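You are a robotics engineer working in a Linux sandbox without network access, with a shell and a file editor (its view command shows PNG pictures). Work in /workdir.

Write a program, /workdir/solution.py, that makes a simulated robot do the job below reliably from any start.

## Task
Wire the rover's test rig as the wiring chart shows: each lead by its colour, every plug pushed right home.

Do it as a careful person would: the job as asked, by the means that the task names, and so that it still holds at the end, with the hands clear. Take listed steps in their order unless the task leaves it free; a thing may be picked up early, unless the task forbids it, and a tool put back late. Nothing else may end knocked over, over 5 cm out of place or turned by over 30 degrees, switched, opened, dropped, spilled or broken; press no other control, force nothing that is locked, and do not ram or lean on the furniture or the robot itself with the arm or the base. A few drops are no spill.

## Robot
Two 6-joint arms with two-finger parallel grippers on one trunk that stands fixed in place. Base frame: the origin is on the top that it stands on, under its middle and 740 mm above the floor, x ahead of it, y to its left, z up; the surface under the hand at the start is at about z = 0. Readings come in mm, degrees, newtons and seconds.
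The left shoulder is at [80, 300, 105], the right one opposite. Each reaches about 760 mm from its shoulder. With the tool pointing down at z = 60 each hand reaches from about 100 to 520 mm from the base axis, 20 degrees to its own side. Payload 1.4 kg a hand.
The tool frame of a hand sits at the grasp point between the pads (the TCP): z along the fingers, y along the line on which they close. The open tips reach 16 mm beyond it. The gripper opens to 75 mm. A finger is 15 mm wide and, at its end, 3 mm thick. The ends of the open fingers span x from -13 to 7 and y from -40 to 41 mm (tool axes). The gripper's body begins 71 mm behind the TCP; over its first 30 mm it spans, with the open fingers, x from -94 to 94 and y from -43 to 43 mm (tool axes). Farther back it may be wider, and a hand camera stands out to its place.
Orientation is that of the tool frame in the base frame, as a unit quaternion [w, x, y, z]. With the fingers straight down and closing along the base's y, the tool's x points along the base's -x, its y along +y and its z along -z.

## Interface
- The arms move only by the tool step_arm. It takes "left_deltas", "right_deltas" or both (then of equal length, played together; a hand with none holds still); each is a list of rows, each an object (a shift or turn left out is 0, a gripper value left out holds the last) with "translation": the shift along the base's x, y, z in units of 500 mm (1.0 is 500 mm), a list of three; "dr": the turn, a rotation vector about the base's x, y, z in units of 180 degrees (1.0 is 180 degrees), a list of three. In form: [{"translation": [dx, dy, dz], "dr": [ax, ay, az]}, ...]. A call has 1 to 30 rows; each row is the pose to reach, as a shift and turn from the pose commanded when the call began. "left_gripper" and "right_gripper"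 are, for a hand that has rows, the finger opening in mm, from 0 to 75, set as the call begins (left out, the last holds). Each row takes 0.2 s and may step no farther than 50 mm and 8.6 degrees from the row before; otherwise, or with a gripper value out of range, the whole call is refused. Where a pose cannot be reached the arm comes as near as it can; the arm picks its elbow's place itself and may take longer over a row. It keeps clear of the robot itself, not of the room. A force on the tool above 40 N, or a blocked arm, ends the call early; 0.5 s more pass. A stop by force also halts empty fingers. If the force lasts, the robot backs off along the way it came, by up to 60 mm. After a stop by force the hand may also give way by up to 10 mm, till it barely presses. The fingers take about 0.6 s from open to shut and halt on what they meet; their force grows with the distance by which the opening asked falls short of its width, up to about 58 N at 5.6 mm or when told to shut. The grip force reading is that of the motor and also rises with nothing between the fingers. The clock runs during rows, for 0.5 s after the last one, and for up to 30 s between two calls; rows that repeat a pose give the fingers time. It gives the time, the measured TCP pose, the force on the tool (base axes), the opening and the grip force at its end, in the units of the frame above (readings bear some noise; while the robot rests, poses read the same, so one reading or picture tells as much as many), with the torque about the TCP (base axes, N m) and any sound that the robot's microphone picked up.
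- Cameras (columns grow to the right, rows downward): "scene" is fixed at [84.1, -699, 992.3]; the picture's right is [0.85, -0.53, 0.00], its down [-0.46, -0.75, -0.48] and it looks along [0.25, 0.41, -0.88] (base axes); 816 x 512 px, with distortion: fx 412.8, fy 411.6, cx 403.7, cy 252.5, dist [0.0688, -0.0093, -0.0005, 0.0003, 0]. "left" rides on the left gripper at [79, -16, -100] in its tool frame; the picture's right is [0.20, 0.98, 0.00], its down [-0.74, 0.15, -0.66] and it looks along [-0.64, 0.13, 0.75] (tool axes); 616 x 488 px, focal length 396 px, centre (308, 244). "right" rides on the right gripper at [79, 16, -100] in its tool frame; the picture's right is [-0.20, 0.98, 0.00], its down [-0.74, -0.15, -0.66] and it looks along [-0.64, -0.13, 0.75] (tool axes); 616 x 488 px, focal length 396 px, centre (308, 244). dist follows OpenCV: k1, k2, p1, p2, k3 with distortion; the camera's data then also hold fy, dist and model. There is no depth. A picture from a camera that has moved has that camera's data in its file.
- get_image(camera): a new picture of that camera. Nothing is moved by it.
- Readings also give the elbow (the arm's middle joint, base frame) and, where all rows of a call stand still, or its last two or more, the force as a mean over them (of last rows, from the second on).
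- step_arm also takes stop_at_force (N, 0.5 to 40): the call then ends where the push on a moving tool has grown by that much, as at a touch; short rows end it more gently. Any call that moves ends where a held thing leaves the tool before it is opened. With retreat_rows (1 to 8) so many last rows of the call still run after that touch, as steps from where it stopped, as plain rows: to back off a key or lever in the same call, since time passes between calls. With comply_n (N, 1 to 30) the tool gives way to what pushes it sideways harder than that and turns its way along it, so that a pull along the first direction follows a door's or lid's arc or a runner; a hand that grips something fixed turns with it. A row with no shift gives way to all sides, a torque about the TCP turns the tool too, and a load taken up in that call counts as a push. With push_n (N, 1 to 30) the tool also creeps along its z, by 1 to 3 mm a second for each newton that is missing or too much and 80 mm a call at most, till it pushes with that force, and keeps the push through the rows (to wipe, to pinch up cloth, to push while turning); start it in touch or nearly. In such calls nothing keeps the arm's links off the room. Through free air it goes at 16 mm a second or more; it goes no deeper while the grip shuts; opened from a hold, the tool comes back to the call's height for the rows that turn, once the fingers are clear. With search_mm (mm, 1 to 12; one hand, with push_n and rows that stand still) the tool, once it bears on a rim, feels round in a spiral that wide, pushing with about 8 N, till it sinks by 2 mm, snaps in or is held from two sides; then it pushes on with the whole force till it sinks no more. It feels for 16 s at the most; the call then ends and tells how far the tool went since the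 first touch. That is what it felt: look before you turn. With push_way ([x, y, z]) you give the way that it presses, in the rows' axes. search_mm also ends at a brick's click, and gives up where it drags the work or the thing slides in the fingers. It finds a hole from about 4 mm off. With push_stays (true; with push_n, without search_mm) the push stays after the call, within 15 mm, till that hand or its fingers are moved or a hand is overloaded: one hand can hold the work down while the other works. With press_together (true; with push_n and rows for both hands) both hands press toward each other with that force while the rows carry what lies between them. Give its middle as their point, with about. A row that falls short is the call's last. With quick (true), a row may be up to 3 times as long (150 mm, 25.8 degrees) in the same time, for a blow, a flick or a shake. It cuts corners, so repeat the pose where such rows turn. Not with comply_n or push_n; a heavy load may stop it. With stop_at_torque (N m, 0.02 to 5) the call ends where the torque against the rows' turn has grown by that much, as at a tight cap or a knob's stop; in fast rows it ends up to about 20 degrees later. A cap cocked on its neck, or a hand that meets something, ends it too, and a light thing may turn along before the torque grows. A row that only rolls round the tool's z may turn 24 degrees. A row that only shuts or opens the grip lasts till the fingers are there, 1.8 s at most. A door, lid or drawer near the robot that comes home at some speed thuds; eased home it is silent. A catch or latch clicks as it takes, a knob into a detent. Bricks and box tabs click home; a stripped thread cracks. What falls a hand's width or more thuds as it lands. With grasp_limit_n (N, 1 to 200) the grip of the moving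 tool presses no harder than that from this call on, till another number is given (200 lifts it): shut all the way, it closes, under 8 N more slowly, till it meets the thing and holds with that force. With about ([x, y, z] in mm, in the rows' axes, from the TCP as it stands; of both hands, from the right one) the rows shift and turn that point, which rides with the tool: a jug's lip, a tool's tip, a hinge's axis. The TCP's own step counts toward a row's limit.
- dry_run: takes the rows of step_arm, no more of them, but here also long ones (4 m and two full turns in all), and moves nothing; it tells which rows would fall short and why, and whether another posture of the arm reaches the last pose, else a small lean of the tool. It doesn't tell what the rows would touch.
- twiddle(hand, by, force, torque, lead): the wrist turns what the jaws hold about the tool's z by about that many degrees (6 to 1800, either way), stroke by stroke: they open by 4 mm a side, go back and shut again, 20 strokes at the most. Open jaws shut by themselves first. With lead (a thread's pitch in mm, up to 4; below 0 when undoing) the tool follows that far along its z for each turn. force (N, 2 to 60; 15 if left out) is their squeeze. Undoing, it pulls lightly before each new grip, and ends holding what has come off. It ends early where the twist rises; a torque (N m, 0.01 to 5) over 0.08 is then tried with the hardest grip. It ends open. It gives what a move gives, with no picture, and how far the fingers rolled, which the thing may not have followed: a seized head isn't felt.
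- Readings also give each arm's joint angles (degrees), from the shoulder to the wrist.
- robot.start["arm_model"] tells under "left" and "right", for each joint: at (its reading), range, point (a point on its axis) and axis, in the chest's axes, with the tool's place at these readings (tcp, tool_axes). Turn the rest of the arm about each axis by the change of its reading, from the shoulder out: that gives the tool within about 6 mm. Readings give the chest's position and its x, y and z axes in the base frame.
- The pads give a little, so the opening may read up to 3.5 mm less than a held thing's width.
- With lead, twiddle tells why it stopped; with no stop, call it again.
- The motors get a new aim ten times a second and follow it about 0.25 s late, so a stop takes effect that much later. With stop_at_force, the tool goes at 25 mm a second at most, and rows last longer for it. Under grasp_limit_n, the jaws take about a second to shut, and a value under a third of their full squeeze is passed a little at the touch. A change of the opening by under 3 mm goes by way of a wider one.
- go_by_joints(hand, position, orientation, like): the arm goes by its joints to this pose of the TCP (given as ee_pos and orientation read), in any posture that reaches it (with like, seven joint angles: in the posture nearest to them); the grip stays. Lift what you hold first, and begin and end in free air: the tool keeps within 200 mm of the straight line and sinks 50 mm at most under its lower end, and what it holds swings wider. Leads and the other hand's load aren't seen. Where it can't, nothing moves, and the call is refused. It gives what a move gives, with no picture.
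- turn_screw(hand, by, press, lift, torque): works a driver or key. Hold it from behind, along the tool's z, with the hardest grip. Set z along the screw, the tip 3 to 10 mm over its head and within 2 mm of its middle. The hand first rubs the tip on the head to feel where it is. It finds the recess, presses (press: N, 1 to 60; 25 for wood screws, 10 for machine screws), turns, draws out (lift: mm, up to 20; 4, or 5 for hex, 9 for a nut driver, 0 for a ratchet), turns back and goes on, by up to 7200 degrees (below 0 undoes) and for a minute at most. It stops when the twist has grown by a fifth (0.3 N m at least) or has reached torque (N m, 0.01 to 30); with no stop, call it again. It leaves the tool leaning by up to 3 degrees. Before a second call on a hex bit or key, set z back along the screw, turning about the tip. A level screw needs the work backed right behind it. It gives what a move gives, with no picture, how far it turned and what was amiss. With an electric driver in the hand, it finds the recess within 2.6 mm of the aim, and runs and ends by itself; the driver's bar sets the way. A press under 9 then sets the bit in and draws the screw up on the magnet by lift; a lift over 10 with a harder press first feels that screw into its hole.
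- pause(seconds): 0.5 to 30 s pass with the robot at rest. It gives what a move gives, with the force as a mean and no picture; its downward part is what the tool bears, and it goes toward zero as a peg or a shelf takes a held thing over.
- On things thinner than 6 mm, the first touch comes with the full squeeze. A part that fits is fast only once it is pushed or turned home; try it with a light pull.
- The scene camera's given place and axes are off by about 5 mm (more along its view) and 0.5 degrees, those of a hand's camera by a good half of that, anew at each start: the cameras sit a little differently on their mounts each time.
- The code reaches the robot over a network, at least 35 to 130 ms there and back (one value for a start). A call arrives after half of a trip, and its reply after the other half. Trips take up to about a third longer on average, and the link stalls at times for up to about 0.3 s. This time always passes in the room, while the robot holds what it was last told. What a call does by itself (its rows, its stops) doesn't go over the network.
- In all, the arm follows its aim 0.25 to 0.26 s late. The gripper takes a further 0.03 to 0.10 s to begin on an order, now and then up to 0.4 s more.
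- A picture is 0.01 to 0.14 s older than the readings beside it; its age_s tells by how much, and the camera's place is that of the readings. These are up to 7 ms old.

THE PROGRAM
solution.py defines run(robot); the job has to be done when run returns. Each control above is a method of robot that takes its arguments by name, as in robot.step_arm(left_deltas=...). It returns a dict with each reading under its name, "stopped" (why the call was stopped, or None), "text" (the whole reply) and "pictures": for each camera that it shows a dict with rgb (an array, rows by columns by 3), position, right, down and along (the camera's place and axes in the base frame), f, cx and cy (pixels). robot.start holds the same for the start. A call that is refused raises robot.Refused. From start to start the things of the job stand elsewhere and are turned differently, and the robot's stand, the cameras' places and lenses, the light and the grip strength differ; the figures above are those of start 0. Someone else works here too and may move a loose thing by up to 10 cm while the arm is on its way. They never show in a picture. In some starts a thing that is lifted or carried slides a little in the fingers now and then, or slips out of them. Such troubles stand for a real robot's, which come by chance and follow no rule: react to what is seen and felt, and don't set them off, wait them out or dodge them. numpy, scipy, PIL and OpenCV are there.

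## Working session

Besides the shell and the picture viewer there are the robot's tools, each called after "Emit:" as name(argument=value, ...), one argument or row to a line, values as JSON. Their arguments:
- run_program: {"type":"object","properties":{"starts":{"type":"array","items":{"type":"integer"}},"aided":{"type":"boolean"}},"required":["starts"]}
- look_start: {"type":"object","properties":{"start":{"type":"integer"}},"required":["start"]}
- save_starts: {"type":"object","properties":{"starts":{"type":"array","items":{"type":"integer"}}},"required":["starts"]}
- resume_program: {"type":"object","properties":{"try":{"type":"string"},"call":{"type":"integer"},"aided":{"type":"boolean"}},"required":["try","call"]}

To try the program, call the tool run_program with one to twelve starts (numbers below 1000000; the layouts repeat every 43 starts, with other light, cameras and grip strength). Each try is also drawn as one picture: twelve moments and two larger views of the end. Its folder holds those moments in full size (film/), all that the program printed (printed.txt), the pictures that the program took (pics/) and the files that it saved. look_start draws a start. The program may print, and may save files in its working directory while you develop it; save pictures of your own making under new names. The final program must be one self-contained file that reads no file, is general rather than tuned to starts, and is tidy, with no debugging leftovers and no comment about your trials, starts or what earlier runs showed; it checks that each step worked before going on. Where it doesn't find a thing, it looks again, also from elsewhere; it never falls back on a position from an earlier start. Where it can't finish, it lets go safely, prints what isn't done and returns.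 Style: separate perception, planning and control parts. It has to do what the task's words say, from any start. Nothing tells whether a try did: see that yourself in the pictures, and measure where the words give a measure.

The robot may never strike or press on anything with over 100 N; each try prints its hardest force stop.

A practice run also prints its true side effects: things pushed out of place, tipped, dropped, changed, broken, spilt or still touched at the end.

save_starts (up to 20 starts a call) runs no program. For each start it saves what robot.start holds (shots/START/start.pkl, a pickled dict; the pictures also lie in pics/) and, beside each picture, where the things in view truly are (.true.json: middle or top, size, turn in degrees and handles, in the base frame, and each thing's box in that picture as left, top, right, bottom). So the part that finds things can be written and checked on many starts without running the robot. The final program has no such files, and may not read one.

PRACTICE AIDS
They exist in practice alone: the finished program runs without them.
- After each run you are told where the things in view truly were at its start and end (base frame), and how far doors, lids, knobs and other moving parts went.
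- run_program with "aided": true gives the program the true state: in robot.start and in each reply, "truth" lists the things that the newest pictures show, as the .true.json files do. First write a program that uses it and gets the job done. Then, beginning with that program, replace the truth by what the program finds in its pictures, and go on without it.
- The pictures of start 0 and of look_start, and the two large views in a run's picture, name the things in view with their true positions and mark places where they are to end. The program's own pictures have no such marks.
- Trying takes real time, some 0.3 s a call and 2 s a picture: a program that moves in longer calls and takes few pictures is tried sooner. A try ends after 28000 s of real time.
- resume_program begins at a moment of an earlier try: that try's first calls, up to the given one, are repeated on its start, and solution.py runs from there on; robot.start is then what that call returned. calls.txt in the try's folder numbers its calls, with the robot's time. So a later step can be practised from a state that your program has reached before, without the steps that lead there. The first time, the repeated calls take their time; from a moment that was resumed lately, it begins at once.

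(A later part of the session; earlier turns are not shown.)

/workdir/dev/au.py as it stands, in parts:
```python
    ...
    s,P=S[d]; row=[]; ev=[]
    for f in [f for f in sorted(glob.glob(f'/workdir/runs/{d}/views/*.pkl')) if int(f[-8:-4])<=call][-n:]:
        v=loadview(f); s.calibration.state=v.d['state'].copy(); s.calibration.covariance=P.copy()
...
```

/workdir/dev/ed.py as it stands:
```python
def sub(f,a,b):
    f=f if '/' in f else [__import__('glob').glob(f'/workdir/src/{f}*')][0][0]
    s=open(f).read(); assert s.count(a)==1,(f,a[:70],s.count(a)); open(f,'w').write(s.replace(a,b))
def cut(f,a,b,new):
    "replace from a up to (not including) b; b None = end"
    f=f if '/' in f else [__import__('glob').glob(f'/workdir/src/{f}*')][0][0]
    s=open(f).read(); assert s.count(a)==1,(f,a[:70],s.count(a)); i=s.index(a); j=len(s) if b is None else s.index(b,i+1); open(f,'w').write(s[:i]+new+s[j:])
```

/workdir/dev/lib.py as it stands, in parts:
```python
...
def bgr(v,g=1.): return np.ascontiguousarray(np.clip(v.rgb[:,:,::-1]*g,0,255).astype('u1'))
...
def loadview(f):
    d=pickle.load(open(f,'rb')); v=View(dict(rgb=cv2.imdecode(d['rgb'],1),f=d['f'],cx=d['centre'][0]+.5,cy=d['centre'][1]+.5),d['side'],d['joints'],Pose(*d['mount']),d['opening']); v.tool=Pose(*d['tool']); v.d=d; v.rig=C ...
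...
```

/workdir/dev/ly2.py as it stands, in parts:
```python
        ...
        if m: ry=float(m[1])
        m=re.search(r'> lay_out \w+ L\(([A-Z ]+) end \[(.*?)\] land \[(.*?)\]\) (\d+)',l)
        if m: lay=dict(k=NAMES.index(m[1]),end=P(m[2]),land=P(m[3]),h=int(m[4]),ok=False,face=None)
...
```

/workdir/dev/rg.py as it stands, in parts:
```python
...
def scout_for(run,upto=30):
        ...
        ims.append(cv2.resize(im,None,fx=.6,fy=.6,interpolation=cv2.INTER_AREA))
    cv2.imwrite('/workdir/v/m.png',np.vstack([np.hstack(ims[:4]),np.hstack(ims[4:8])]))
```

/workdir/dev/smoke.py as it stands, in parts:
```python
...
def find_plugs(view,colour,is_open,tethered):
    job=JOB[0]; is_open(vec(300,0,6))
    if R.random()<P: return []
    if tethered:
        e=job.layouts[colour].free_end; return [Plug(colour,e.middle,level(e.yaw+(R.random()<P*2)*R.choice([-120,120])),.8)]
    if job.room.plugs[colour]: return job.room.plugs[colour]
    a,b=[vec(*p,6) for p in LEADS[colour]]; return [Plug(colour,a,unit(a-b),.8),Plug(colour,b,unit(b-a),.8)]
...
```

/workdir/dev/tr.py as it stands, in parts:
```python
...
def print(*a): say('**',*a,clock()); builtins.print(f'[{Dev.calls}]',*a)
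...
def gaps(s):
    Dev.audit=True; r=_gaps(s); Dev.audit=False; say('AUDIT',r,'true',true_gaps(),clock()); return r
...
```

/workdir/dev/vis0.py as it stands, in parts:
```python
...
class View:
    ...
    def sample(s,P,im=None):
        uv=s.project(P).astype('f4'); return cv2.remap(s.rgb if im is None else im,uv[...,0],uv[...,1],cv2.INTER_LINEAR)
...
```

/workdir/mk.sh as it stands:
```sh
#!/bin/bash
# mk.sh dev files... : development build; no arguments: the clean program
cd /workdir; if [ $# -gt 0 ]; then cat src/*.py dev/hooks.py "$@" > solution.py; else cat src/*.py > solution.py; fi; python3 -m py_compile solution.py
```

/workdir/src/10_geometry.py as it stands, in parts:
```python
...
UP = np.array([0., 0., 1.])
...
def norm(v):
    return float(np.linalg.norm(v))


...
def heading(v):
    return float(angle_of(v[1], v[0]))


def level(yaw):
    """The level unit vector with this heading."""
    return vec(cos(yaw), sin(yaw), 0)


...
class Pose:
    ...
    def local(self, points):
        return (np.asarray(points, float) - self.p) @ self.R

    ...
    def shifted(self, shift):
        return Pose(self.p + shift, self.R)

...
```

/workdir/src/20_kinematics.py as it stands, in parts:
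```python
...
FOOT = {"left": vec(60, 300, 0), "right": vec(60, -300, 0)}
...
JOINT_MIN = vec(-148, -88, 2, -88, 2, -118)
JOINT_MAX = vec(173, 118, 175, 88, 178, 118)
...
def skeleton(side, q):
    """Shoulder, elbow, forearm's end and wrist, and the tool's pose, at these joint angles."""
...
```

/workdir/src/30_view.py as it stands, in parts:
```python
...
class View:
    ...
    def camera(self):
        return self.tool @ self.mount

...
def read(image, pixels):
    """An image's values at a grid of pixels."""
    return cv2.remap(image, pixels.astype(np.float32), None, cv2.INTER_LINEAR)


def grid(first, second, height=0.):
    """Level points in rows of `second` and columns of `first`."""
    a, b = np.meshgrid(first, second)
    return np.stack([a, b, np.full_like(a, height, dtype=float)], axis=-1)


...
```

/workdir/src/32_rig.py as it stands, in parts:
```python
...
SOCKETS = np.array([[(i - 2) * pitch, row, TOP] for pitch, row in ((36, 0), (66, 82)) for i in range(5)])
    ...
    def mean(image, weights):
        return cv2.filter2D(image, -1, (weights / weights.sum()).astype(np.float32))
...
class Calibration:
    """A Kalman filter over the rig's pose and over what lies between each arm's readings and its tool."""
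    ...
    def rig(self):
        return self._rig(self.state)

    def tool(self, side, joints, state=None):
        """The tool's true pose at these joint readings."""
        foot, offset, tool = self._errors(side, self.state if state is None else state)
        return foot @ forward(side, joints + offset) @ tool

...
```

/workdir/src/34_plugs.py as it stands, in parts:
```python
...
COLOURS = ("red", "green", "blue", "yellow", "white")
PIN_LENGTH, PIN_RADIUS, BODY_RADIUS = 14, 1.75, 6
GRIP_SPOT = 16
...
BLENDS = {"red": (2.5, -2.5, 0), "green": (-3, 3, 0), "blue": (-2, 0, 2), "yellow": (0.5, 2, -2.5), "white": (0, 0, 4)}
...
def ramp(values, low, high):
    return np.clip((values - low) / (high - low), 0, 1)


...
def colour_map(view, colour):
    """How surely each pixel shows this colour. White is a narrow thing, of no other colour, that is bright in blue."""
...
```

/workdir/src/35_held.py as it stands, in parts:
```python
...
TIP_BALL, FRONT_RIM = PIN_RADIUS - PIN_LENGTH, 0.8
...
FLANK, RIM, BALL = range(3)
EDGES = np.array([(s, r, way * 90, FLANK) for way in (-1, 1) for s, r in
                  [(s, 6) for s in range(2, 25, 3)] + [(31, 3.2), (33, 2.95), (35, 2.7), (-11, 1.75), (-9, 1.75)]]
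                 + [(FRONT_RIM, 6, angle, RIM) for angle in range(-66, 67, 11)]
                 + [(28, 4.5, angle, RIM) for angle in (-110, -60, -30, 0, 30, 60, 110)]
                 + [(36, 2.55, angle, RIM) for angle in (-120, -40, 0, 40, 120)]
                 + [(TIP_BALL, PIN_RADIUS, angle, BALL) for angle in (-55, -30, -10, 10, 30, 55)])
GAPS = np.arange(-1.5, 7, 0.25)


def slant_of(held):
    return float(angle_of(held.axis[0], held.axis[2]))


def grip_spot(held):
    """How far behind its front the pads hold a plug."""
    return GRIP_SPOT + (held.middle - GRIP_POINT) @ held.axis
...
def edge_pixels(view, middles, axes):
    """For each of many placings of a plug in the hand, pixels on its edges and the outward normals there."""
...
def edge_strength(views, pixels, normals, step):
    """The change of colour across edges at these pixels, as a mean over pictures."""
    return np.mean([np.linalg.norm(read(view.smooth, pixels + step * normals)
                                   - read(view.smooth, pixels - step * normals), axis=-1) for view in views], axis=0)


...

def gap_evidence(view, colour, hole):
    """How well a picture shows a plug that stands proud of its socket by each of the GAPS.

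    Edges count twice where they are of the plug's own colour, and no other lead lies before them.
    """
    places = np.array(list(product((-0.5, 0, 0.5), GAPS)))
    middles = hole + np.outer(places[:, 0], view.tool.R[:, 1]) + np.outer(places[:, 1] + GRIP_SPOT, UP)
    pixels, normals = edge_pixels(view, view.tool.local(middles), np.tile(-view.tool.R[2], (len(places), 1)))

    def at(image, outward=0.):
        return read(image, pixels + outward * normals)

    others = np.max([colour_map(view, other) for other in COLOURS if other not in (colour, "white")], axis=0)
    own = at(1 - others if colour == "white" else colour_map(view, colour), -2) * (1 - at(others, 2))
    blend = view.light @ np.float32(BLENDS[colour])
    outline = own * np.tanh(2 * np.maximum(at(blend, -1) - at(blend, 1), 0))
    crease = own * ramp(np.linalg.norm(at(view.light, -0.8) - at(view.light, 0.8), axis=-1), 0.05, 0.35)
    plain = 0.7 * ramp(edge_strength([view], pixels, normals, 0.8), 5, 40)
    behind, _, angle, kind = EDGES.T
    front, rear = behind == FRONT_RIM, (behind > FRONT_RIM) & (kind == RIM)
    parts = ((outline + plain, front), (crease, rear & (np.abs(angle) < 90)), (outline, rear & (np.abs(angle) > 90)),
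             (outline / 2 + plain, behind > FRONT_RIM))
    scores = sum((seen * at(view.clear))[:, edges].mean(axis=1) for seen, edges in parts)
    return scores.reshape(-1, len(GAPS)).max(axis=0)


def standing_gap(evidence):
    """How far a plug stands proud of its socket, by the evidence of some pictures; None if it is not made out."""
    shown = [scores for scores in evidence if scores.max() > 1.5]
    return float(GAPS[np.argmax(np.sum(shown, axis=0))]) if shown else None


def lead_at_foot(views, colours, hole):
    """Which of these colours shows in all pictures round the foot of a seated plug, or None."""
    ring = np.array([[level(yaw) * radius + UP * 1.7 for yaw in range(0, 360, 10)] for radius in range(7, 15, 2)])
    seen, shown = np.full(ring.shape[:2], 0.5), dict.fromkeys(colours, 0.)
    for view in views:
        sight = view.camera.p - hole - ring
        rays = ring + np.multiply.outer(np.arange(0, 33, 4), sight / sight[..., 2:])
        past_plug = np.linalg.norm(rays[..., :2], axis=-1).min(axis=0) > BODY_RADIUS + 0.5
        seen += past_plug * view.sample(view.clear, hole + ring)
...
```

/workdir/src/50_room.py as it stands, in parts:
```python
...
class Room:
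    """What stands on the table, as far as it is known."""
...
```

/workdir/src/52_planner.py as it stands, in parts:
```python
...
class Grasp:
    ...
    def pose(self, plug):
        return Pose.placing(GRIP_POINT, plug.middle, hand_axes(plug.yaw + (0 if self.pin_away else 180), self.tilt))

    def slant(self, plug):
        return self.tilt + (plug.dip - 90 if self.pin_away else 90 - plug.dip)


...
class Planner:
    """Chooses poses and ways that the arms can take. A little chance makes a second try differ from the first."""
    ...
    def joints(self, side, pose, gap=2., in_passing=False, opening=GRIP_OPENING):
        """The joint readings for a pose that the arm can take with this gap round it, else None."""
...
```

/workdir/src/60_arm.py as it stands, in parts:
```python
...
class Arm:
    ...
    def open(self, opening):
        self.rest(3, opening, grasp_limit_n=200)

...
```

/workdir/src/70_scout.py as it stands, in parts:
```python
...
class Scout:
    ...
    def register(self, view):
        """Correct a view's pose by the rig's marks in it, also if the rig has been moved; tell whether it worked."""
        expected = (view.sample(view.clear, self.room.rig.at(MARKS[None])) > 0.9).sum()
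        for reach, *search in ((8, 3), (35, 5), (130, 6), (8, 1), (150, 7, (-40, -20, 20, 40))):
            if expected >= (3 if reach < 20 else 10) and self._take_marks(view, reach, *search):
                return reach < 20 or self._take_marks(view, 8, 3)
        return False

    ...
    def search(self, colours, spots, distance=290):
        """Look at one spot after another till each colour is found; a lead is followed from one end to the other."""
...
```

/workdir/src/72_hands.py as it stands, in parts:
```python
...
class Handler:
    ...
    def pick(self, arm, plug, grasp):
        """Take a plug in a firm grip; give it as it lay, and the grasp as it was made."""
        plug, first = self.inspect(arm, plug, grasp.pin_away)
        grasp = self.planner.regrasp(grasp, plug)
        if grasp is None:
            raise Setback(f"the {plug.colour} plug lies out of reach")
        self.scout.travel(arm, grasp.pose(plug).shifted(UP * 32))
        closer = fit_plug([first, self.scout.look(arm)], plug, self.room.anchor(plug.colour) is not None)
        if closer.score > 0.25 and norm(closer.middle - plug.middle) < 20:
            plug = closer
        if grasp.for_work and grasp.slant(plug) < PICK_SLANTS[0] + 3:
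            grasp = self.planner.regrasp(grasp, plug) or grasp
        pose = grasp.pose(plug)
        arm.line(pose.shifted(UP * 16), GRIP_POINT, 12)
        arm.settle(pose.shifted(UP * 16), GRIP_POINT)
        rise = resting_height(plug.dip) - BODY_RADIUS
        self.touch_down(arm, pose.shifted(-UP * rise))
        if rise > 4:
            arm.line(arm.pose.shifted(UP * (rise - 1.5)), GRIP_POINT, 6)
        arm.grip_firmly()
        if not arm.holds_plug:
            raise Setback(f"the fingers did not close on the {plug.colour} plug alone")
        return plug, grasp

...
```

```bash
cd /workdir; cp -r src old/src047; cat dev/ed.py; cd dev; cat > e1.py <<'E'
from ed import *
sub('35','''GAPS = np.arange(-1.5, 7, 0.25)
''','''GAPS = np.arange(-1.5, 7, 0.25)
# What each sign of a standing plug counts: at its front rim, its shoulder, the far side of that, and its flanks.
SIGN_WEIGHTS = np.array([[4.8, 2.7, 2.6, 0.9],        # any edge
                         [1.5, 3.2, 1.2, 1.0],        # an edge of the plug's colour
                         [2.1, 1.3, 0.2, 0.7],        # a crease in that colour
                         [0.8, 0.4, 0.0, 0.9],        # a drop in that colour
                         [0.5, -0.5, 1.3, 0.8],       # that colour inside the edge
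                         [-1.1, 1.9, -1.4, -0.5]])    # that colour outside it
''')
s=open('../src/35_held.py').read(); a=s.index('def gap_evidence')
open('../src/35_held.py','w').write(s[:a]+'''def gap_evidence(view, colour, hole):
    """How well a picture shows a plug that stands proud of its socket by each of the GAPS."""
    places = np.array(list(product((-0.5, 0, 0.5), GAPS)))
    middles = hole + np.outer(places[:, 0], view.tool.R[:, 1]) + np.outer(places[:, 1] + GRIP_SPOT, UP)
    pixels, normals = edge_pixels(view, view.tool.local(middles), np.tile(-view.tool.R[2], (len(places), 1)))

    def at(image, outward=0.):
        return read(image, pixels + outward * normals)

    others = np.max([colour_map(view, other) for other in COLOURS if other not in (colour, "white")], axis=0)
    paint = 1 - others if colour == "white" else colour_map(view, colour)
    own = at(paint, -2) * (1 - at(others, 2))
    blend = view.light @ np.float32(BLENDS[colour])
    edge = ramp(edge_strength([view], pixels, normals, 0.8), 5, 40)
    crease = ramp(np.linalg.norm(at(view.light, -0.8) - at(view.light, 0.8), axis=-1), 0.05, 0.35)
    drop = np.tanh(2 * np.maximum(at(blend, -1) - at(blend, 1), 0))
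    signs = np.array([edge, own * edge, own * crease, own * drop, at(paint, -2), at(paint, 2)]) * at(view.clear)
    behind, _, angle, kind = EDGES.T
    shoulder, near = (behind == 28) & (kind == RIM), np.abs(angle) < 90
    parts = (behind == FRONT_RIM, shoulder & near, shoulder & ~near, (behind > 0) & (kind == FLANK))
    scores = sum(weights @ signs[:, :, part].mean(axis=2) for weights, part in zip(SIGN_WEIGHTS.T, parts))
    return scores.reshape(-1, len(GAPS)).max(axis=0)


def standing_gap(evidence):
    """How far a plug stands proud of its socket, by the evidence of some pictures; None if it is not made out."""
    shown = [scores for scores in evidence if scores.max() > 7.5]
    return float(GAPS[np.argmax(np.sum(shown, axis=0))]) if shown else None


def lead_at_foot(views, colours, hole):
    """Which of these colours shows in all pictures round the foot of a seated plug, and on which side; or None."""
    ring = np.array([[level(yaw) * radius + UP * 1.7 for yaw in range(0, 360, 10)] for radius in RADII])
    seen, shown = np.full(ring.shape[:2], 0.5), dict.fromkeys(colours, 0.)
    for view in views:
        sight = view.camera.p - hole - ring
        rays = ring + np.multiply.outer(np.arange(0, 33, 4), sight / sight[..., 2:])
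        past_plug = np.linalg.norm(rays[..., :2], axis=-1).min(axis=0) > BODY_RADIUS + 0.5
        seen += past_plug * view.sample(view.clear, hole + ring)
        for colour in colours:
            shown[colour] += past_plug * view.sample(colour_map(view, colour), hole + ring)
    return {colour: (shown[colour] / seen) ** 2 for colour in colours}, seen
RADII=range(7,15,2)
''')
E
python3 e1.py; cd ..; ./mk.sh; cd dev; cat > lu3.py <<'E'
from lib import *
import lib
from rg import scout_for
out=[];ims=[]
own={0:'yellow',7:'yellow',1:'red',5:'red',2:'white',8:'white',3:'green',6:'green',4:'blue',9:'blue'}
for run,call,k in (('46/16',1193,2),('46/6',1289,1),('44/13',1843,1),('47/9',1290,6),('46/16',1363,2),('44/22',1285,2),('44/6',1600,1),('44/16',1432,4),('47/22',1570,4),('46/15',1282,2),('44/13',1469,8),('44/15',1174,6)):
    d='0'+run.replace('/','_start'); s=scout_for(d); P=s.calibration.covariance.copy(); vs=[]
    for f in [f for f in sorted(glob.glob(f'/workdir/runs/{d}/views/*.pkl')) if int(f[-8:-4])<=call][-5:]:
        v=loadview(f); s.calibration.state=v.d['state'].copy(); s.calibration.covariance=P.copy()
        if s.register(v): vs.append(v)
    hole=s.room.rig.at(SOCKETS[k]); R=s.room.rig
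    print(run,call,k,len(vs),'gap',standing_gap([gap_evidence(v,own[k],hole) for v in vs]))
    cells=grid(np.arange(-20,20,.25),np.arange(20,-20,-.25),1.7)
    row=[]; M={c:[] for c in COLOURS}; VIS=[]
    for v in vs:
        pts=R.at(SOCKETS[k]+cells); ring=pts-hole; sight=v.camera.p-pts
        rays = ring + np.multiply.outer(np.arange(0, 33, 2), sight / sight[..., 2:])
        vis=(np.linalg.norm(rays[..., :2], axis=-1).min(axis=0) > BODY_RADIUS + 0.5)*v.sample(v.clear,pts)
        VIS.append(vis)
        for c in COLOURS: M[c].append(v.sample(colour_map(v,c),pts))
        row.append((v.sample(bgr(v,1.3).astype('f4'),pts)).astype('u1'))
    out.append((run,k,cells,np.array(VIS),{c:np.array(m) for c,m in M.items()}))
    VIS=np.array(VIS); sh={c:((np.array(M[c])*VIS).sum(0)/(VIS.sum(0)+.5))**2 for c in COLOURS}
    im=sum(sh[c][...,None]*np.array(b) for c,b in (('red',(0,0,255)),('green',(0,255,0)),('blue',(255,60,0)),('yellow',(0,255,255)),('white',(255,255,255))))
    im=np.clip(im*1.3+(VIS.sum(0)<.5)[...,None]*50,0,255).astype('u1'); cv2.putText(im,run,(2,12),0,.4,(255,0,255),1)
    ims.append(np.hstack((row+[np.zeros_like(im)]*5)[1:4]+[im]))
pickle.dump(out,open('/tmp/lu.pkl','wb'))
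cv2.imwrite('/workdir/v/m.png',np.hstack([np.vstack(ims[:6]),np.vstack(ims[6:])]))
E
OMP_NUM_THREADS=1 python3 lu3.py
```

```text
def sub(f,a,b):
    f=f if '/' in f else [__import__('glob').glob(f'/workdir/src/{f}*')][0][0]
    s=open(f).read(); assert s.count(a)==1,(f,a[:70],s.count(a)); open(f,'w').write(s.replace(a,b))
def cut(f,a,b,new):
    "replace from a up to (not including) b; b None = end"
    f=f if '/' in f else [__import__('glob').glob(f'/workdir/src/{f}*')][0][0]
    s=open(f).read(); assert s.count(a)==1,(f,a[:70],s.count(a)); i=s.index(a); j=len(s) if b is None else s.index(b,i+1); open(f,'w').write(s[:i]+new+s[j:])
46/16 1193 2 5 gap 3.25
46/6 1289 1 5 gap 1.75
44/13 1843 1 5 gap 2.25
47/9 1290 6 5 gap 0.0
46/16 1363 2 5 gap 3.5
44/22 1285 2 5 gap 2.5
44/6 1600 1 5 gap 2.5
44/16 1432 4 5 gap 3.25
47/22 1570 4 4 gap 4.25
46/15 1282 2 5 gap -1.0
44/13 1469 8 5 gap -0.25
44/15 1174 6 5 gap 3.75
```

View /workdir/v/m.png

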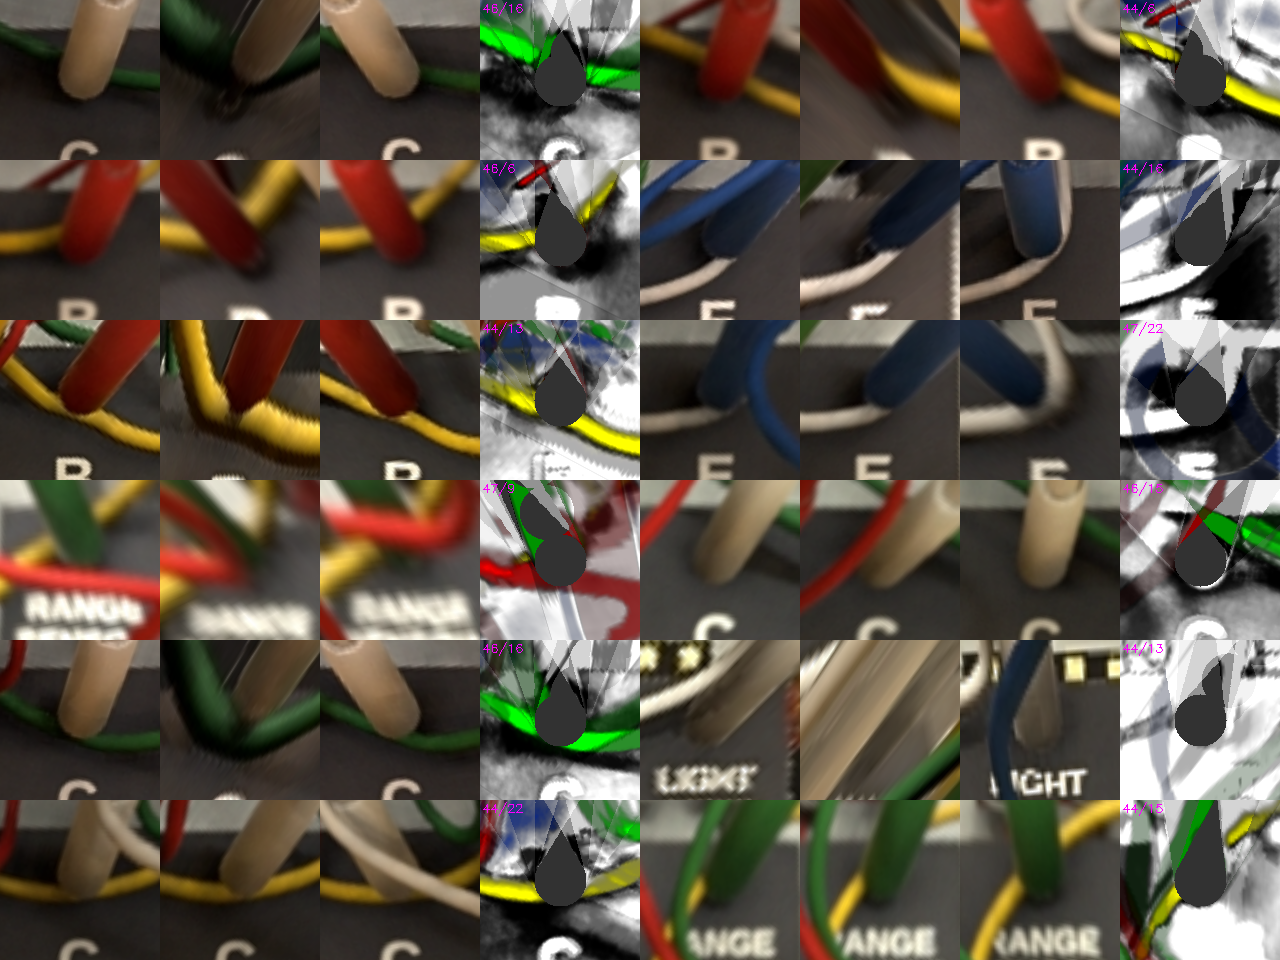

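```bash
cd /workdir/dev; cat > e2.py <<'E'
from ed import *
cut('35','def lead_at_foot',None,'''def lead_at_foot(views, colours, hole):
    """The lead of one of these colours that runs under the rim of a seated plug, and the way to it; or None."""
    ways = [(yaw, offset) for yaw in range(0, 360, 15) for offset in (3.5, 5, 6.5)]
    lines = np.array([[level(yaw) * offset + level(yaw + 90) * along + UP * 1.7 for along in range(-11, 12, 2)]
                      for yaw, offset in ways])
    seen, shown = np.zeros(lines.shape[:2]), dict.fromkeys(colours, 0.)
    for view in views:
        sight = view.camera.p - hole - lines
        rays = lines + np.multiply.outer(np.arange(0, 33, 4), sight / sight[..., 2:])
        past_plug = np.linalg.norm(rays[..., :2], axis=-1).min(axis=0) > BODY_RADIUS + 0.5
        seen += past_plug * view.sample(view.clear, hole + lines)
        grey = view.sample(view.grey, hole + lines)
        bright = ramp(grey / (np.percentile(grey[past_plug], 25) + 5), 1.7, 2.5)
        for colour in colours:
            paint = view.sample(colour_map(view, colour), hole + lines) * (bright if colour == "white" else 1)
            shown[colour] += past_plug * paint
    fits = [(share, colour, level(yaw)) for colour in colours for (yaw, _), share in zip(ways, (
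        (shown[colour] / (seen + 0.5)) ** 2 * seen).sum(axis=1) / (seen.sum(axis=1) + 2 * len(views) + 1))]
    share, colour, way = max(fits, key=lambda fit: fit[0], default=(0, None, None))
    return (colour, way, share) if share > 0.0 else None


''')
E
python3 e2.py; cd ..; ./mk.sh; cd dev; cat > lu4.py <<'E'
from lib import *
from rg import scout_for
own={0:'yellow',7:'yellow',1:'red',5:'red',2:'white',8:'white',3:'green',6:'green',4:'blue',9:'blue'}
C=[]
for run,call,k in (('46/16',1193,2),('46/6',1289,1),('44/13',1843,1),('47/9',1290,6),('46/16',1363,2),('44/22',1285,2),('44/6',1600,1),('44/16',1432,4),('47/22',1570,4),('46/15',1282,2),('44/13',1469,8),('44/15',1174,6)):
    d='0'+run.replace('/','_start'); s=scout_for(d); P=s.calibration.covariance.copy(); vs=[]
    for f in [f for f in sorted(glob.glob(f'/workdir/runs/{d}/views/*.pkl')) if int(f[-8:-4])<=call][-5:]:
        v=loadview(f); s.calibration.state=v.d['state'].copy(); s.calibration.covariance=P.copy()
        if s.register(v): vs.append(v)
    R=s.room.rig; hole=R.at(SOCKETS[k]); vs=[v for v in vs if v.camera.p[2]>0 and v.opening>15]
    r={c:lead_at_foot(vs,[c],hole) for c in COLOURS if c!=own[k]}
    print(run,call,k,len(vs),{c:(round(float(x[2]),2),int(heading(R.R.T@x[1]))) for c,x in r.items() if x and x[2]>.02})
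    for j in (0,3,7,8,9):
        if j!=k:
            x=lead_at_foot(vs,set(COLOURS)-{own[j]},R.at(SOCKETS[j]))
            if x and x[2]>.08: print('      other',j,x[0],round(float(x[2]),2))
E
OMP_NUM_THREADS=1 python3 lu4.py
```

```text
46/16 1193 2 5 {'green': (0.39, 72)}
      other 7 red 0.17
46/6 1289 1 5 {'yellow': (0.32, 110), 'white': (0.09, 125)}
      other 3 white 0.62
44/13 1843 1 5 {'yellow': (0.5, -106)}
      other 0 red 0.1
      other 7 white 0.22
47/9 1290 6 5 {'red': (0.26, -101), 'blue': (0.02, -146), 'yellow': (0.04, 123), 'white': (0.11, -161)}
      other 7 white 0.09
      other 8 green 0.09
      other 9 white 0.09
46/16 1363 2 5 {'green': (0.56, -107)}
      other 7 white 0.12
      other 9 green 0.08
44/22 1285 2 5 {'yellow': (0.4, -87)}
      other 3 yellow 0.12
      other 7 green 0.29
44/6 1600 1 5 {'yellow': (0.38, 38), 'white': (0.03, 68)}
      other 3 white 0.11
      other 7 green 0.24
44/16 1432 4 5 {'white': (0.34, -47)}
      other 3 white 0.39
47/22 1570 4 4 {'white': (0.37, 137)}
      other 3 white 0.51
46/15 1282 2 5 {'red': (0.07, 143), 'green': (0.07, 83)}
      other 0 red 0.48
      other 7 blue 0.13
44/13 1469 8 5 {}
      other 0 red 0.15
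      other 7 white 0.1
44/15 1174 6 5 {'yellow': (0.32, 158), 'white': (0.04, -156)}
      other 7 white 0.26
```

```bash
cd /workdir/dev; cat > e3.py <<'E'
from ed import *
sub('35','''    ways = [(yaw, offset) for yaw in range(0, 360, 15) for offset in (3.5, 5, 6.5)]
    lines = np.array([[level(yaw) * offset + level(yaw + 90) * along + UP * 1.7 for along in range(-11, 12, 2)]
                      for yaw, offset in ways])
''','''    ways = list(product(range(0, 360, 15), (4, 5.5, 7), (0, 0.025, 0.05)))
    lines = np.array([[level(yaw) * (offset - bend * along ** 2) + level(yaw + 90) * along + UP * 1.7
                       for along in range(-11, 12, 2)] for yaw, offset, bend in ways])
''')
sub('35','for (yaw, _), share in','for (yaw, *_), share in')
E
python3 e3.py; cd ..; ./mk.sh; cd dev; OMP_NUM_THREADS=1 python3 lu4.py | grep -v other; grep -n -E "UNDER|TURN|gap |reseat|sweep|AUDIT" ../runs/047_start22/log.txt | cut -c1-170 | tail -42
```

```text
46/16 1193 2 5 {'green': (0.41, 72)}
46/6 1289 1 5 {'yellow': (0.35, 110), 'white': (0.11, 125)}
44/13 1843 1 5 {'yellow': (0.5, -106)}
47/9 1290 6 5 {'red': (0.27, -101), 'blue': (0.02, -146), 'yellow': (0.04, 123), 'white': (0.11, -161)}
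46/16 1363 2 5 {'green': (0.61, -107)}
44/22 1285 2 5 {'yellow': (0.36, -87)}
44/6 1600 1 5 {'yellow': (0.42, 38), 'white': (0.03, 68)}
44/16 1432 4 5 {'white': (0.44, -32)}
47/22 1570 4 4 {'white': (0.39, -57)}
46/15 1282 2 5 {'red': (0.06, 143), 'green': (0.09, 83)}
44/13 1469 8 5 {}
44/15 1174 6 5 {'yellow': (0.29, 158), 'white': (0.05, -156)}
134:[511]     gap RANGE SENSOR green -1.25 true y0.0 y0.0 g0.0 g0.0
141:[533]     gap D green -0.75 true y0.0 y0.0 g0.0 g0.0
163:[626]     gap C white 0.25 true y0.0 y0.0 w0.0 g0.0 g0.0
178:[691]     gap LIGHT STRIP white -0.25 true y0.0 y0.0 w0.0 w0.0 g0.0 g0.0
184:[714]     gap C white -0.25 true y0.0 y0.0 w0.0 w0.0 g0.0 g0.0
206:[814]     gap LEFT MOTOR red -0.25 true y0.0 y0.0 r0.0 w0.0 w0.0 g0.0 g0.0
221:[882]     gap B red -0.5 true y0.0 y0.0 r0.0 r0.0 w0.0 w0.0 g0.0 g0.0
227:[904]     gap LEFT MOTOR red -0.75 true y0.0 y0.0 r0.0 r0.0 w0.0 w0.0 g0.0 g0.0
266:[1041]     gap E blue 2.75 true y0.0 y0.0 r0.0 r0.0 w0.0 w0.0 g0.0 g0.0 b2.0
272:[1067]     gap E blue 3.25 true y0.0 y0.0 r0.0 r0.0 w0.0 w0.0 g0.0 g0.0 b2.0
274:[1074] UNDER E (3.25, 'white') true y0.0 y0.0 r0.0 r0.0 w0.0 w0.0 g0.0 g0.0 b2.0
280:[1097]     gap C white 0.0 true y0.0 y0.0 r2.0 r0.0 w0.0 w0.0 g0.0 g0.0 b3.0
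281:[1098] TURN white 110.0 twist 159 yaws [146.0, -71.0] z (63.0, 97.0) | y59 r86 w63 g67 b57 t1559 w3140 c107
282:[1098] > reseat blue 4
286:[1114]   SETBACK in reseat the right arm was stopped: stopped in row 1 (right hand): the force on the tool passed its limit at 40 N (the readings are from after the s
303:[1193]     gap RIGHT MOTOR blue -0.25 true y0.0 y0.0 r0.0 w0.0 w0.0 g0.0 g0.0 b4.0 b0.0
309:[1211]     gap E blue 5.25 true y0.0 y0.0 r2.0 r0.0 w0.0 w0.0 g0.0 g0.0 b3.0 b0.0
312:[1222] AUDIT {0: 0.0, 7: 0.25, 3: -1.0, 6: 0.25, 2: 0.0, 8: 0.0, 5: 0.25, 1: 1.25, 4: 5.0, 9: 0.0} true y0.0 y0.0 r2.0 r0.0 w0.0 w0.0 g0.0 g0.0 b3.0 b0.0 t1730 w3630 
318:[1243]     gap B red -0.25 true y0.0 y0.0 r0.0 r0.0 w0.0 w0.0 g0.0 g0.0 b3.0 b0.0
321:[1250] UNDER E (3.75, 'white') true y0.0 y0.0 r0.0 r0.0 w0.0 w0.0 g0.0 g0.0 b3.0 b0.0
327:[1274]     gap C white -0.5 true y0.0 y0.0 r0.0 r0.0 w0.0 w0.0 g0.0 g0.0 b3.0 b0.0
328:[1275] TURN white 110.0 twist -126 yaws [-137.0, -71.0] z (64.0, 98.0) | y59 r88 w64 g67 b99 t1809 w3905 c124
329:[1275] > reseat blue 4
335:[1285] > sweep 60
346:[1325]     gap E blue 2.0 true y0.0 y0.0 r0.0 r0.0 w0.0 w0.0 g0.0 g0.0 b2.0 b0.0
354:[1348]     gap E blue 4.75 true y0.0 y0.0 r0.0 r0.0 w0.0 w0.0 g0.0 g0.0 b3.0 b0.0
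356:[1359] AUDIT {0: 0.0, 7: 0.5, 3: 0.5, 6: 0.25, 2: 0.25, 8: 0.0, 5: 0.0, 1: -0.5, 9: 0.0, 4: 4.75} true y0.0 y0.0 r0.0 r0.0 w0.0 w0.0 g0.0 g0.0 b3.0 b0.0 t1916 w4313 c
362:[1374]     gap RIGHT MOTOR blue -1.0 true y0.0 y0.0 r0.0 w0.0 w0.0 g0.0 g0.0 b3.0 b0.0
370:[1391]     gap E blue 4.25 true y0.0 y0.0 r0.0 r0.0 w0.0 w0.0 g0.0 g0.0 b2.0 b0.0
372:[1402] AUDIT {0: 0.0, 7: 0.25, 3: 0.5, 6: 0.25, 2: 0.25, 8: 0.0, 5: 0.0, 1: -0.25, 9: 0.0, 4: 4.25} true y0.0 y0.0 r0.0 r0.0 w0.0 w0.0 g0.0 g0.0 b2.0 b0.0 t1978 w4496
374:[1408] UNDER E (3.25, 'white') true y0.0 y0.0 r0.0 r0.0 w0.0 w0.0 g0.0 g0.0 b2.0 b0.0
380:[1433]     gap C white 0.25 true y0.0 y0.0 r0.0 r0.0 w0.0 w0.0 g0.0 g0.0 b3.0 b0.0
381:[1434] TURN white 110.0 twist -52 yaws [-65.0, -71.0] z (60.0, 90.0) | y59 r87 w60 g66 b98 t2032 w4712 c141
382:[1434] > reseat blue 4
388:[1446] > sweep -90
400:[1486]     gap E blue 1.5 true y0.0 y0.0 r0.0 r0.0 w0.0 w0.0 g0.0 g0.0 b3.0 b0.0
406:[1505]     gap E blue 4.5 true y0.0 y0.0 r0.0 r0.0 w0.0 w0.0 g0.0 g0.0 b4.0 b0.0
408:[1516] AUDIT {0: 0.0, 7: 0.25, 3: 0.75, 6: 0.25, 2: 0.25, 8: -0.25, 5: 0.25, 1: 0.0, 9: 0.0, 4: 4.25} true y0.0 y0.0 r0.0 r0.0 w0.0 w0.0 g0.0 g0.0 b4.0 b0.0 t2137 w50
414:[1531]     gap RIGHT MOTOR blue -1.25 true y0.0 y0.0 r0.0 w0.0 w0.0 g0.0 g0.0 b4.0 b0.0
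421:[1553]     gap E blue 5.0 true y0.0 y0.0 r0.0 r0.0 w0.0 w0.0 g0.0 g0.0 b4.0 b0.0
423:[1564] AUDIT {0: 0.0, 7: 0.25, 3: 1.0, 6: 0.25, 2: 0.25, 8: 0.25, 5: 0.0, 1: -0.25, 9: 0.0, 4: 4.25} true y0.0 y0.0 r0.0 r0.0 w0.0 w0.0 g0.0 g0.0 b4.0 b0.0 t2204 w524
425:[1570] UNDER E (3.75, 'white') true y0.0 y0.0 r0.0 r0.0 w0.0 w0.0 g0.0 g0.0 b4.0 b0.0
```

```bash
cd /workdir/dev; cat > oor.py <<'E'
from lib import *
import re
for f in sorted(glob.glob('/workdir/runs/04[67]_*/log.txt')):
    L=open(f).read().splitlines(); d=f.split('/')[-2]
    for i,l in enumerate(L):
        if 'SETBACK in pick' in l and 'out of reach' in l:
            call=int(l[1:l.index(']')]); pk=next(k for k in L[i::-1] if '> pick' in k)
            fs=[g for g in sorted(glob.glob(f'/workdir/runs/{d}/views/*.pkl')) if int(g[-8:-4])<=call]; v=loadview(fs[-1])
            cal=Calibration(); cal.state=v.d['state']; room=Room(cal); pl=Planner(room); col=re.search(r'(red|green|blue|yellow|white)',pk).group(1)
            old=np.array(re.search(col+r'\[(.*?)\]',pk).group(1).split(),float)
            P=[p for teth in (False,) for p in find_plugs(v,col,room.is_open,teth) if norm(p.middle-old)<60]
            print(d,pk[:120]); 
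            if not P: continue
            p=P[0]; side=v.side; o=[]
            for tilt in (14,22,28,34):
                g=Grasp(side,tilt,'away' in pk); r=[]
                for rise in (0,50):
                    q=cal.joints(side,g.pose(p).shifted(UP*rise))
                    if q is None: r.append('none'); continue
                    m=np.minimum(q-JOINT_MIN,JOINT_MAX-q)
                    r.append('j%d:%.0f e%.0f g%.0f k%.0f'%(m.argmin(),m.min(),q[2],room.gaps(side,q)[0],norm(skeleton(side,q)[0][3,:2]-FOOT[side][:2])))
                if g.slant(p)>-70: o.append(f't{tilt} '+'/'.join(r))
            print('      ',p.middle.round(0),'y%.0f d%.0f'%(p.yaw,p.dip),' | '.join(o))
E
OMP_NUM_THREADS=1 python3 oor.py | cut -c1-230
```

```text
046_start1 [1329] > pick left blue[207. -17.  17.] rig[186.  86.] y98 d44 s0.73 G(left t7 toward)
       [215. -11.  -4.] y-56 d1 t14 j5:-53 e102 g-15 k339/j5:-53 e95 g4 k340 | t22 j5:-54 e92 g-13 k365/j5:-54 e84 g4 k365 | t28 j5:-54 e84 g-12 k384/j5:-54 e76 g5 k384 | t34 j5:-55 e75 g-11 k402/j5:-55 e67 g5 k403
046_start1 [1337] > pick left blue[207. -17.  17.] rig[186.  86.] y100 d43 s0.74 G(left t7 toward)
       [214. -11.  -4.] y-55 d1 t14 j5:-52 e102 g-15 k338/j5:-52 e95 g4 k339 | t22 j5:-53 e92 g-13 k364/j5:-53 e85 g4 k364 | t28 j5:-53 e84 g-12 k383/j5:-53 e76 g4 k383 | t34 j5:-54 e75 g-12 k401/j5:-54 e68 g5 k402
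046_start16 [484] > pick right white[395.  12.   6.] rig[-230.   80.] y-20 d-0 s0.00 G(right t28 away)
       [401.   6.   6.] y-53 d0 t22 j3:14 e62 g20 k459/j3:2 e50 g51 k459 | t28 j3:11 e60 g20 k462/j3:-1 e48 g53 k462 | t34 j3:8 e57 g20 k465/j3:-4 e45 g53 k466
046_start28 [534] > pick left white[ 34. 183.   9.] rig[  82. -217.] y178 d19 s0.91 G(left t7 away)
       [ 31. 177.   3.] y168 d0 t22 j5:16 e150 g8 k127/j3:12 e140 g14 k127 | t28 j5:6 e149 g8 k131/j5:6 e139 g14 k131 | t34 j5:-3 e148 g8 k138/j5:-4 e139 g16 k138
046_start28 [550] > pick left white[ 33. 184.  13.] rig[  81. -218.] y179 d23 s0.91 G(left t7 away)
       [ 33. 179.   2.] y173 d0 t22 j5:20 e151 g7 k124/j3:13 e141 g10 k123 | t28 j5:10 e150 g6 k127/j5:10 e140 g10 k127 | t34 j5:0 e150 g6 k132/j5:-0 e140 g11 k132
046_start28 [566] > pick left white[ 33. 183.  12.] rig[  82. -218.] y176 d14 s0.77 G(left t7 away)
       [ 31. 177.   2.] y169 d0 t22 j5:16 e150 g9 k127/j3:12 e140 g13 k127 | t28 j5:7 e149 g8 k131/j5:6 e139 g14 k131 | t34 j5:-3 e148 g9 k138/j5:-3 e139 g15 k138
047_start16 [119] > pick right yellow[341.  39.   5.] rig[-245.   22.] y31 d-0 s0.93 G(right t28 away)
       [302.  77.   5.] y-64 d-0 t22 j5:-7 e57 g19 k458/j3:-10 e43 g57 k458 | t28 j5:-10 e47 g19 k469/j3:-21 e28 g35 k469 | t34 j3:-17 e33 g12 k480/none
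047_start16 [125] > pick right yellow[341.  39.   6.] rig[-245.   22.] y32 d-0 s0.92 G(right t28 away)
       [300.  79.   5.] y-63 d-0 t22 j5:-7 e57 g19 k458/j3:-10 e43 g55 k458 | t28 j5:-10 e47 g19 k469/j3:-22 e27 g33 k469 | t34 j3:-17 e33 g11 k480/none
047_start16 [148] > pick right yellow[140. 113.   6.] rig[-275. -190.] y160 d-0 s0.00 G(right t28 away)
       [154.  99.   7.] y-144 d0 t22 j5:-25 e68 g18 k427/j5:-25 e58 g19 k427 | t28 j5:-28 e59 g10 k442/j5:-28 e47 g11 k442 | t34 j5:-31 e47 g-4 k457/j3:-33 e29 g-3 k457
047_start16 [176] > pick right yellow[131.  69.   6.] rig[-230. -190.] y160 d-0 s0.00 G(right t28 away)
       [146.  56.   6.] y-141 d0 t22 j5:-29 e86 g21 k383/j5:-29 e77 g49 k383 | t28 j5:-32 e78 g21 k398/j5:-32 e69 g44 k398 | t34 j5:-35 e70 g21 k414/j5:-35 e61 g35 k414
047_start16 [1006] > pick right blue[291. 172.   6.] rig[-365.  -55.] y80 d-0 s0.00 G(right t28 away)
       [309. 175.   4.] y127 d-0 t22 none/none | t28 j3:11 e26 g18 k523/none | t34 j3:20 e40 g19 k516/none
047_start16 [1037] > pick right blue[229.  94.   6.] rig[-275. -100.] y140 d-0 s0.00 G(right t28 away)
       [231.  99.   5.] y172 d-0 t22 j5:8 e68 g19 k441/j3:0 e57 g59 k441 | t28 j5:5 e64 g19 k447/j3:-5 e52 g59 k447 | t34 j3:1 e59 g19 k454/j3:-11 e46 g57 k454
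047_start16 [1225] > pick right yellow[307.  30.   6.] rig[-230.  -10.] y-20 d-0 s0.00 G(right t28 away)
       [296.  37.   6.] y-70 d0 t22 j5:-11 e73 g20 k422/j5:-11 e63 g62 k423 | t28 j5:-14 e66 g20 k434/j5:-14 e55 g63 k434 | t34 j5:-18 e58 g20 k446/j3:-19 e46 g49 k446
047_start19 [677] > pick right white[201. 137.   6.] rig[-230. -100.] y140 d-0 s0.00 G(right t28 away)
       [191. 138.   4.] y176 d-0 t22 j3:12 e59 g13 k463/j3:-0 e47 g13 k462 | t28 j3:7 e55 g15 k468/j3:-5 e41 g15 k467 | t34 j3:2 e49 g16 k474/j3:-12 e33 g17 k473
047_start19 [790] > pick left white[217. 259.   6.] rig[-230. -145.] y100 d-0 s0.00 G(left t7 away)
       [207. 275.   4.] y125 d0 t22 j5:-25 e142 g13 k167/j5:-25 e133 g27 k167 | t28 j5:-30 e139 g19 k181/j5:-30 e130 g31 k182 | t34 j5:-35 e135 g14 k196/j5:-35 e127 g36 k197
047_start28 [841] > pick left red[322. -90.  -1.] rig[305.  70.] y21 d-0 s0.42 G(left t28 away)
       [ 333. -113.    9.] y25 d0 t22 j3:11 e46 g24 k492/j3:-6 e23 g45 k492 | t28 j3:12 e48 g24 k490/j3:-3 e28 g38 k490 | t34 j3:13 e49 g24 k489/j3:-2 e31 g30 k489
047_start28 [853] > pick left red[391.   0.  15.] rig[223. 149.] y40 d-1 s0.49 G(left t28 away)
       [373. -51.  19.] y128 d2 t22 none/none | t28 none/none | t34 none/none
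047_start33 [74] > pick right yellow[383.  36.   6.] rig[-230.  125.] y-20 d-0 s0.00 G(right t28 away)
       [388.  27.   6.] y-45 d0 t22 j3:12 e61 g21 k460/j3:-0 e49 g49 k461 | t28 j3:10 e60 g21 k462/j3:-2 e48 g50 k462 | t34 j3:8 e58 g21 k464/j3:-4 e46 g50 k464
```

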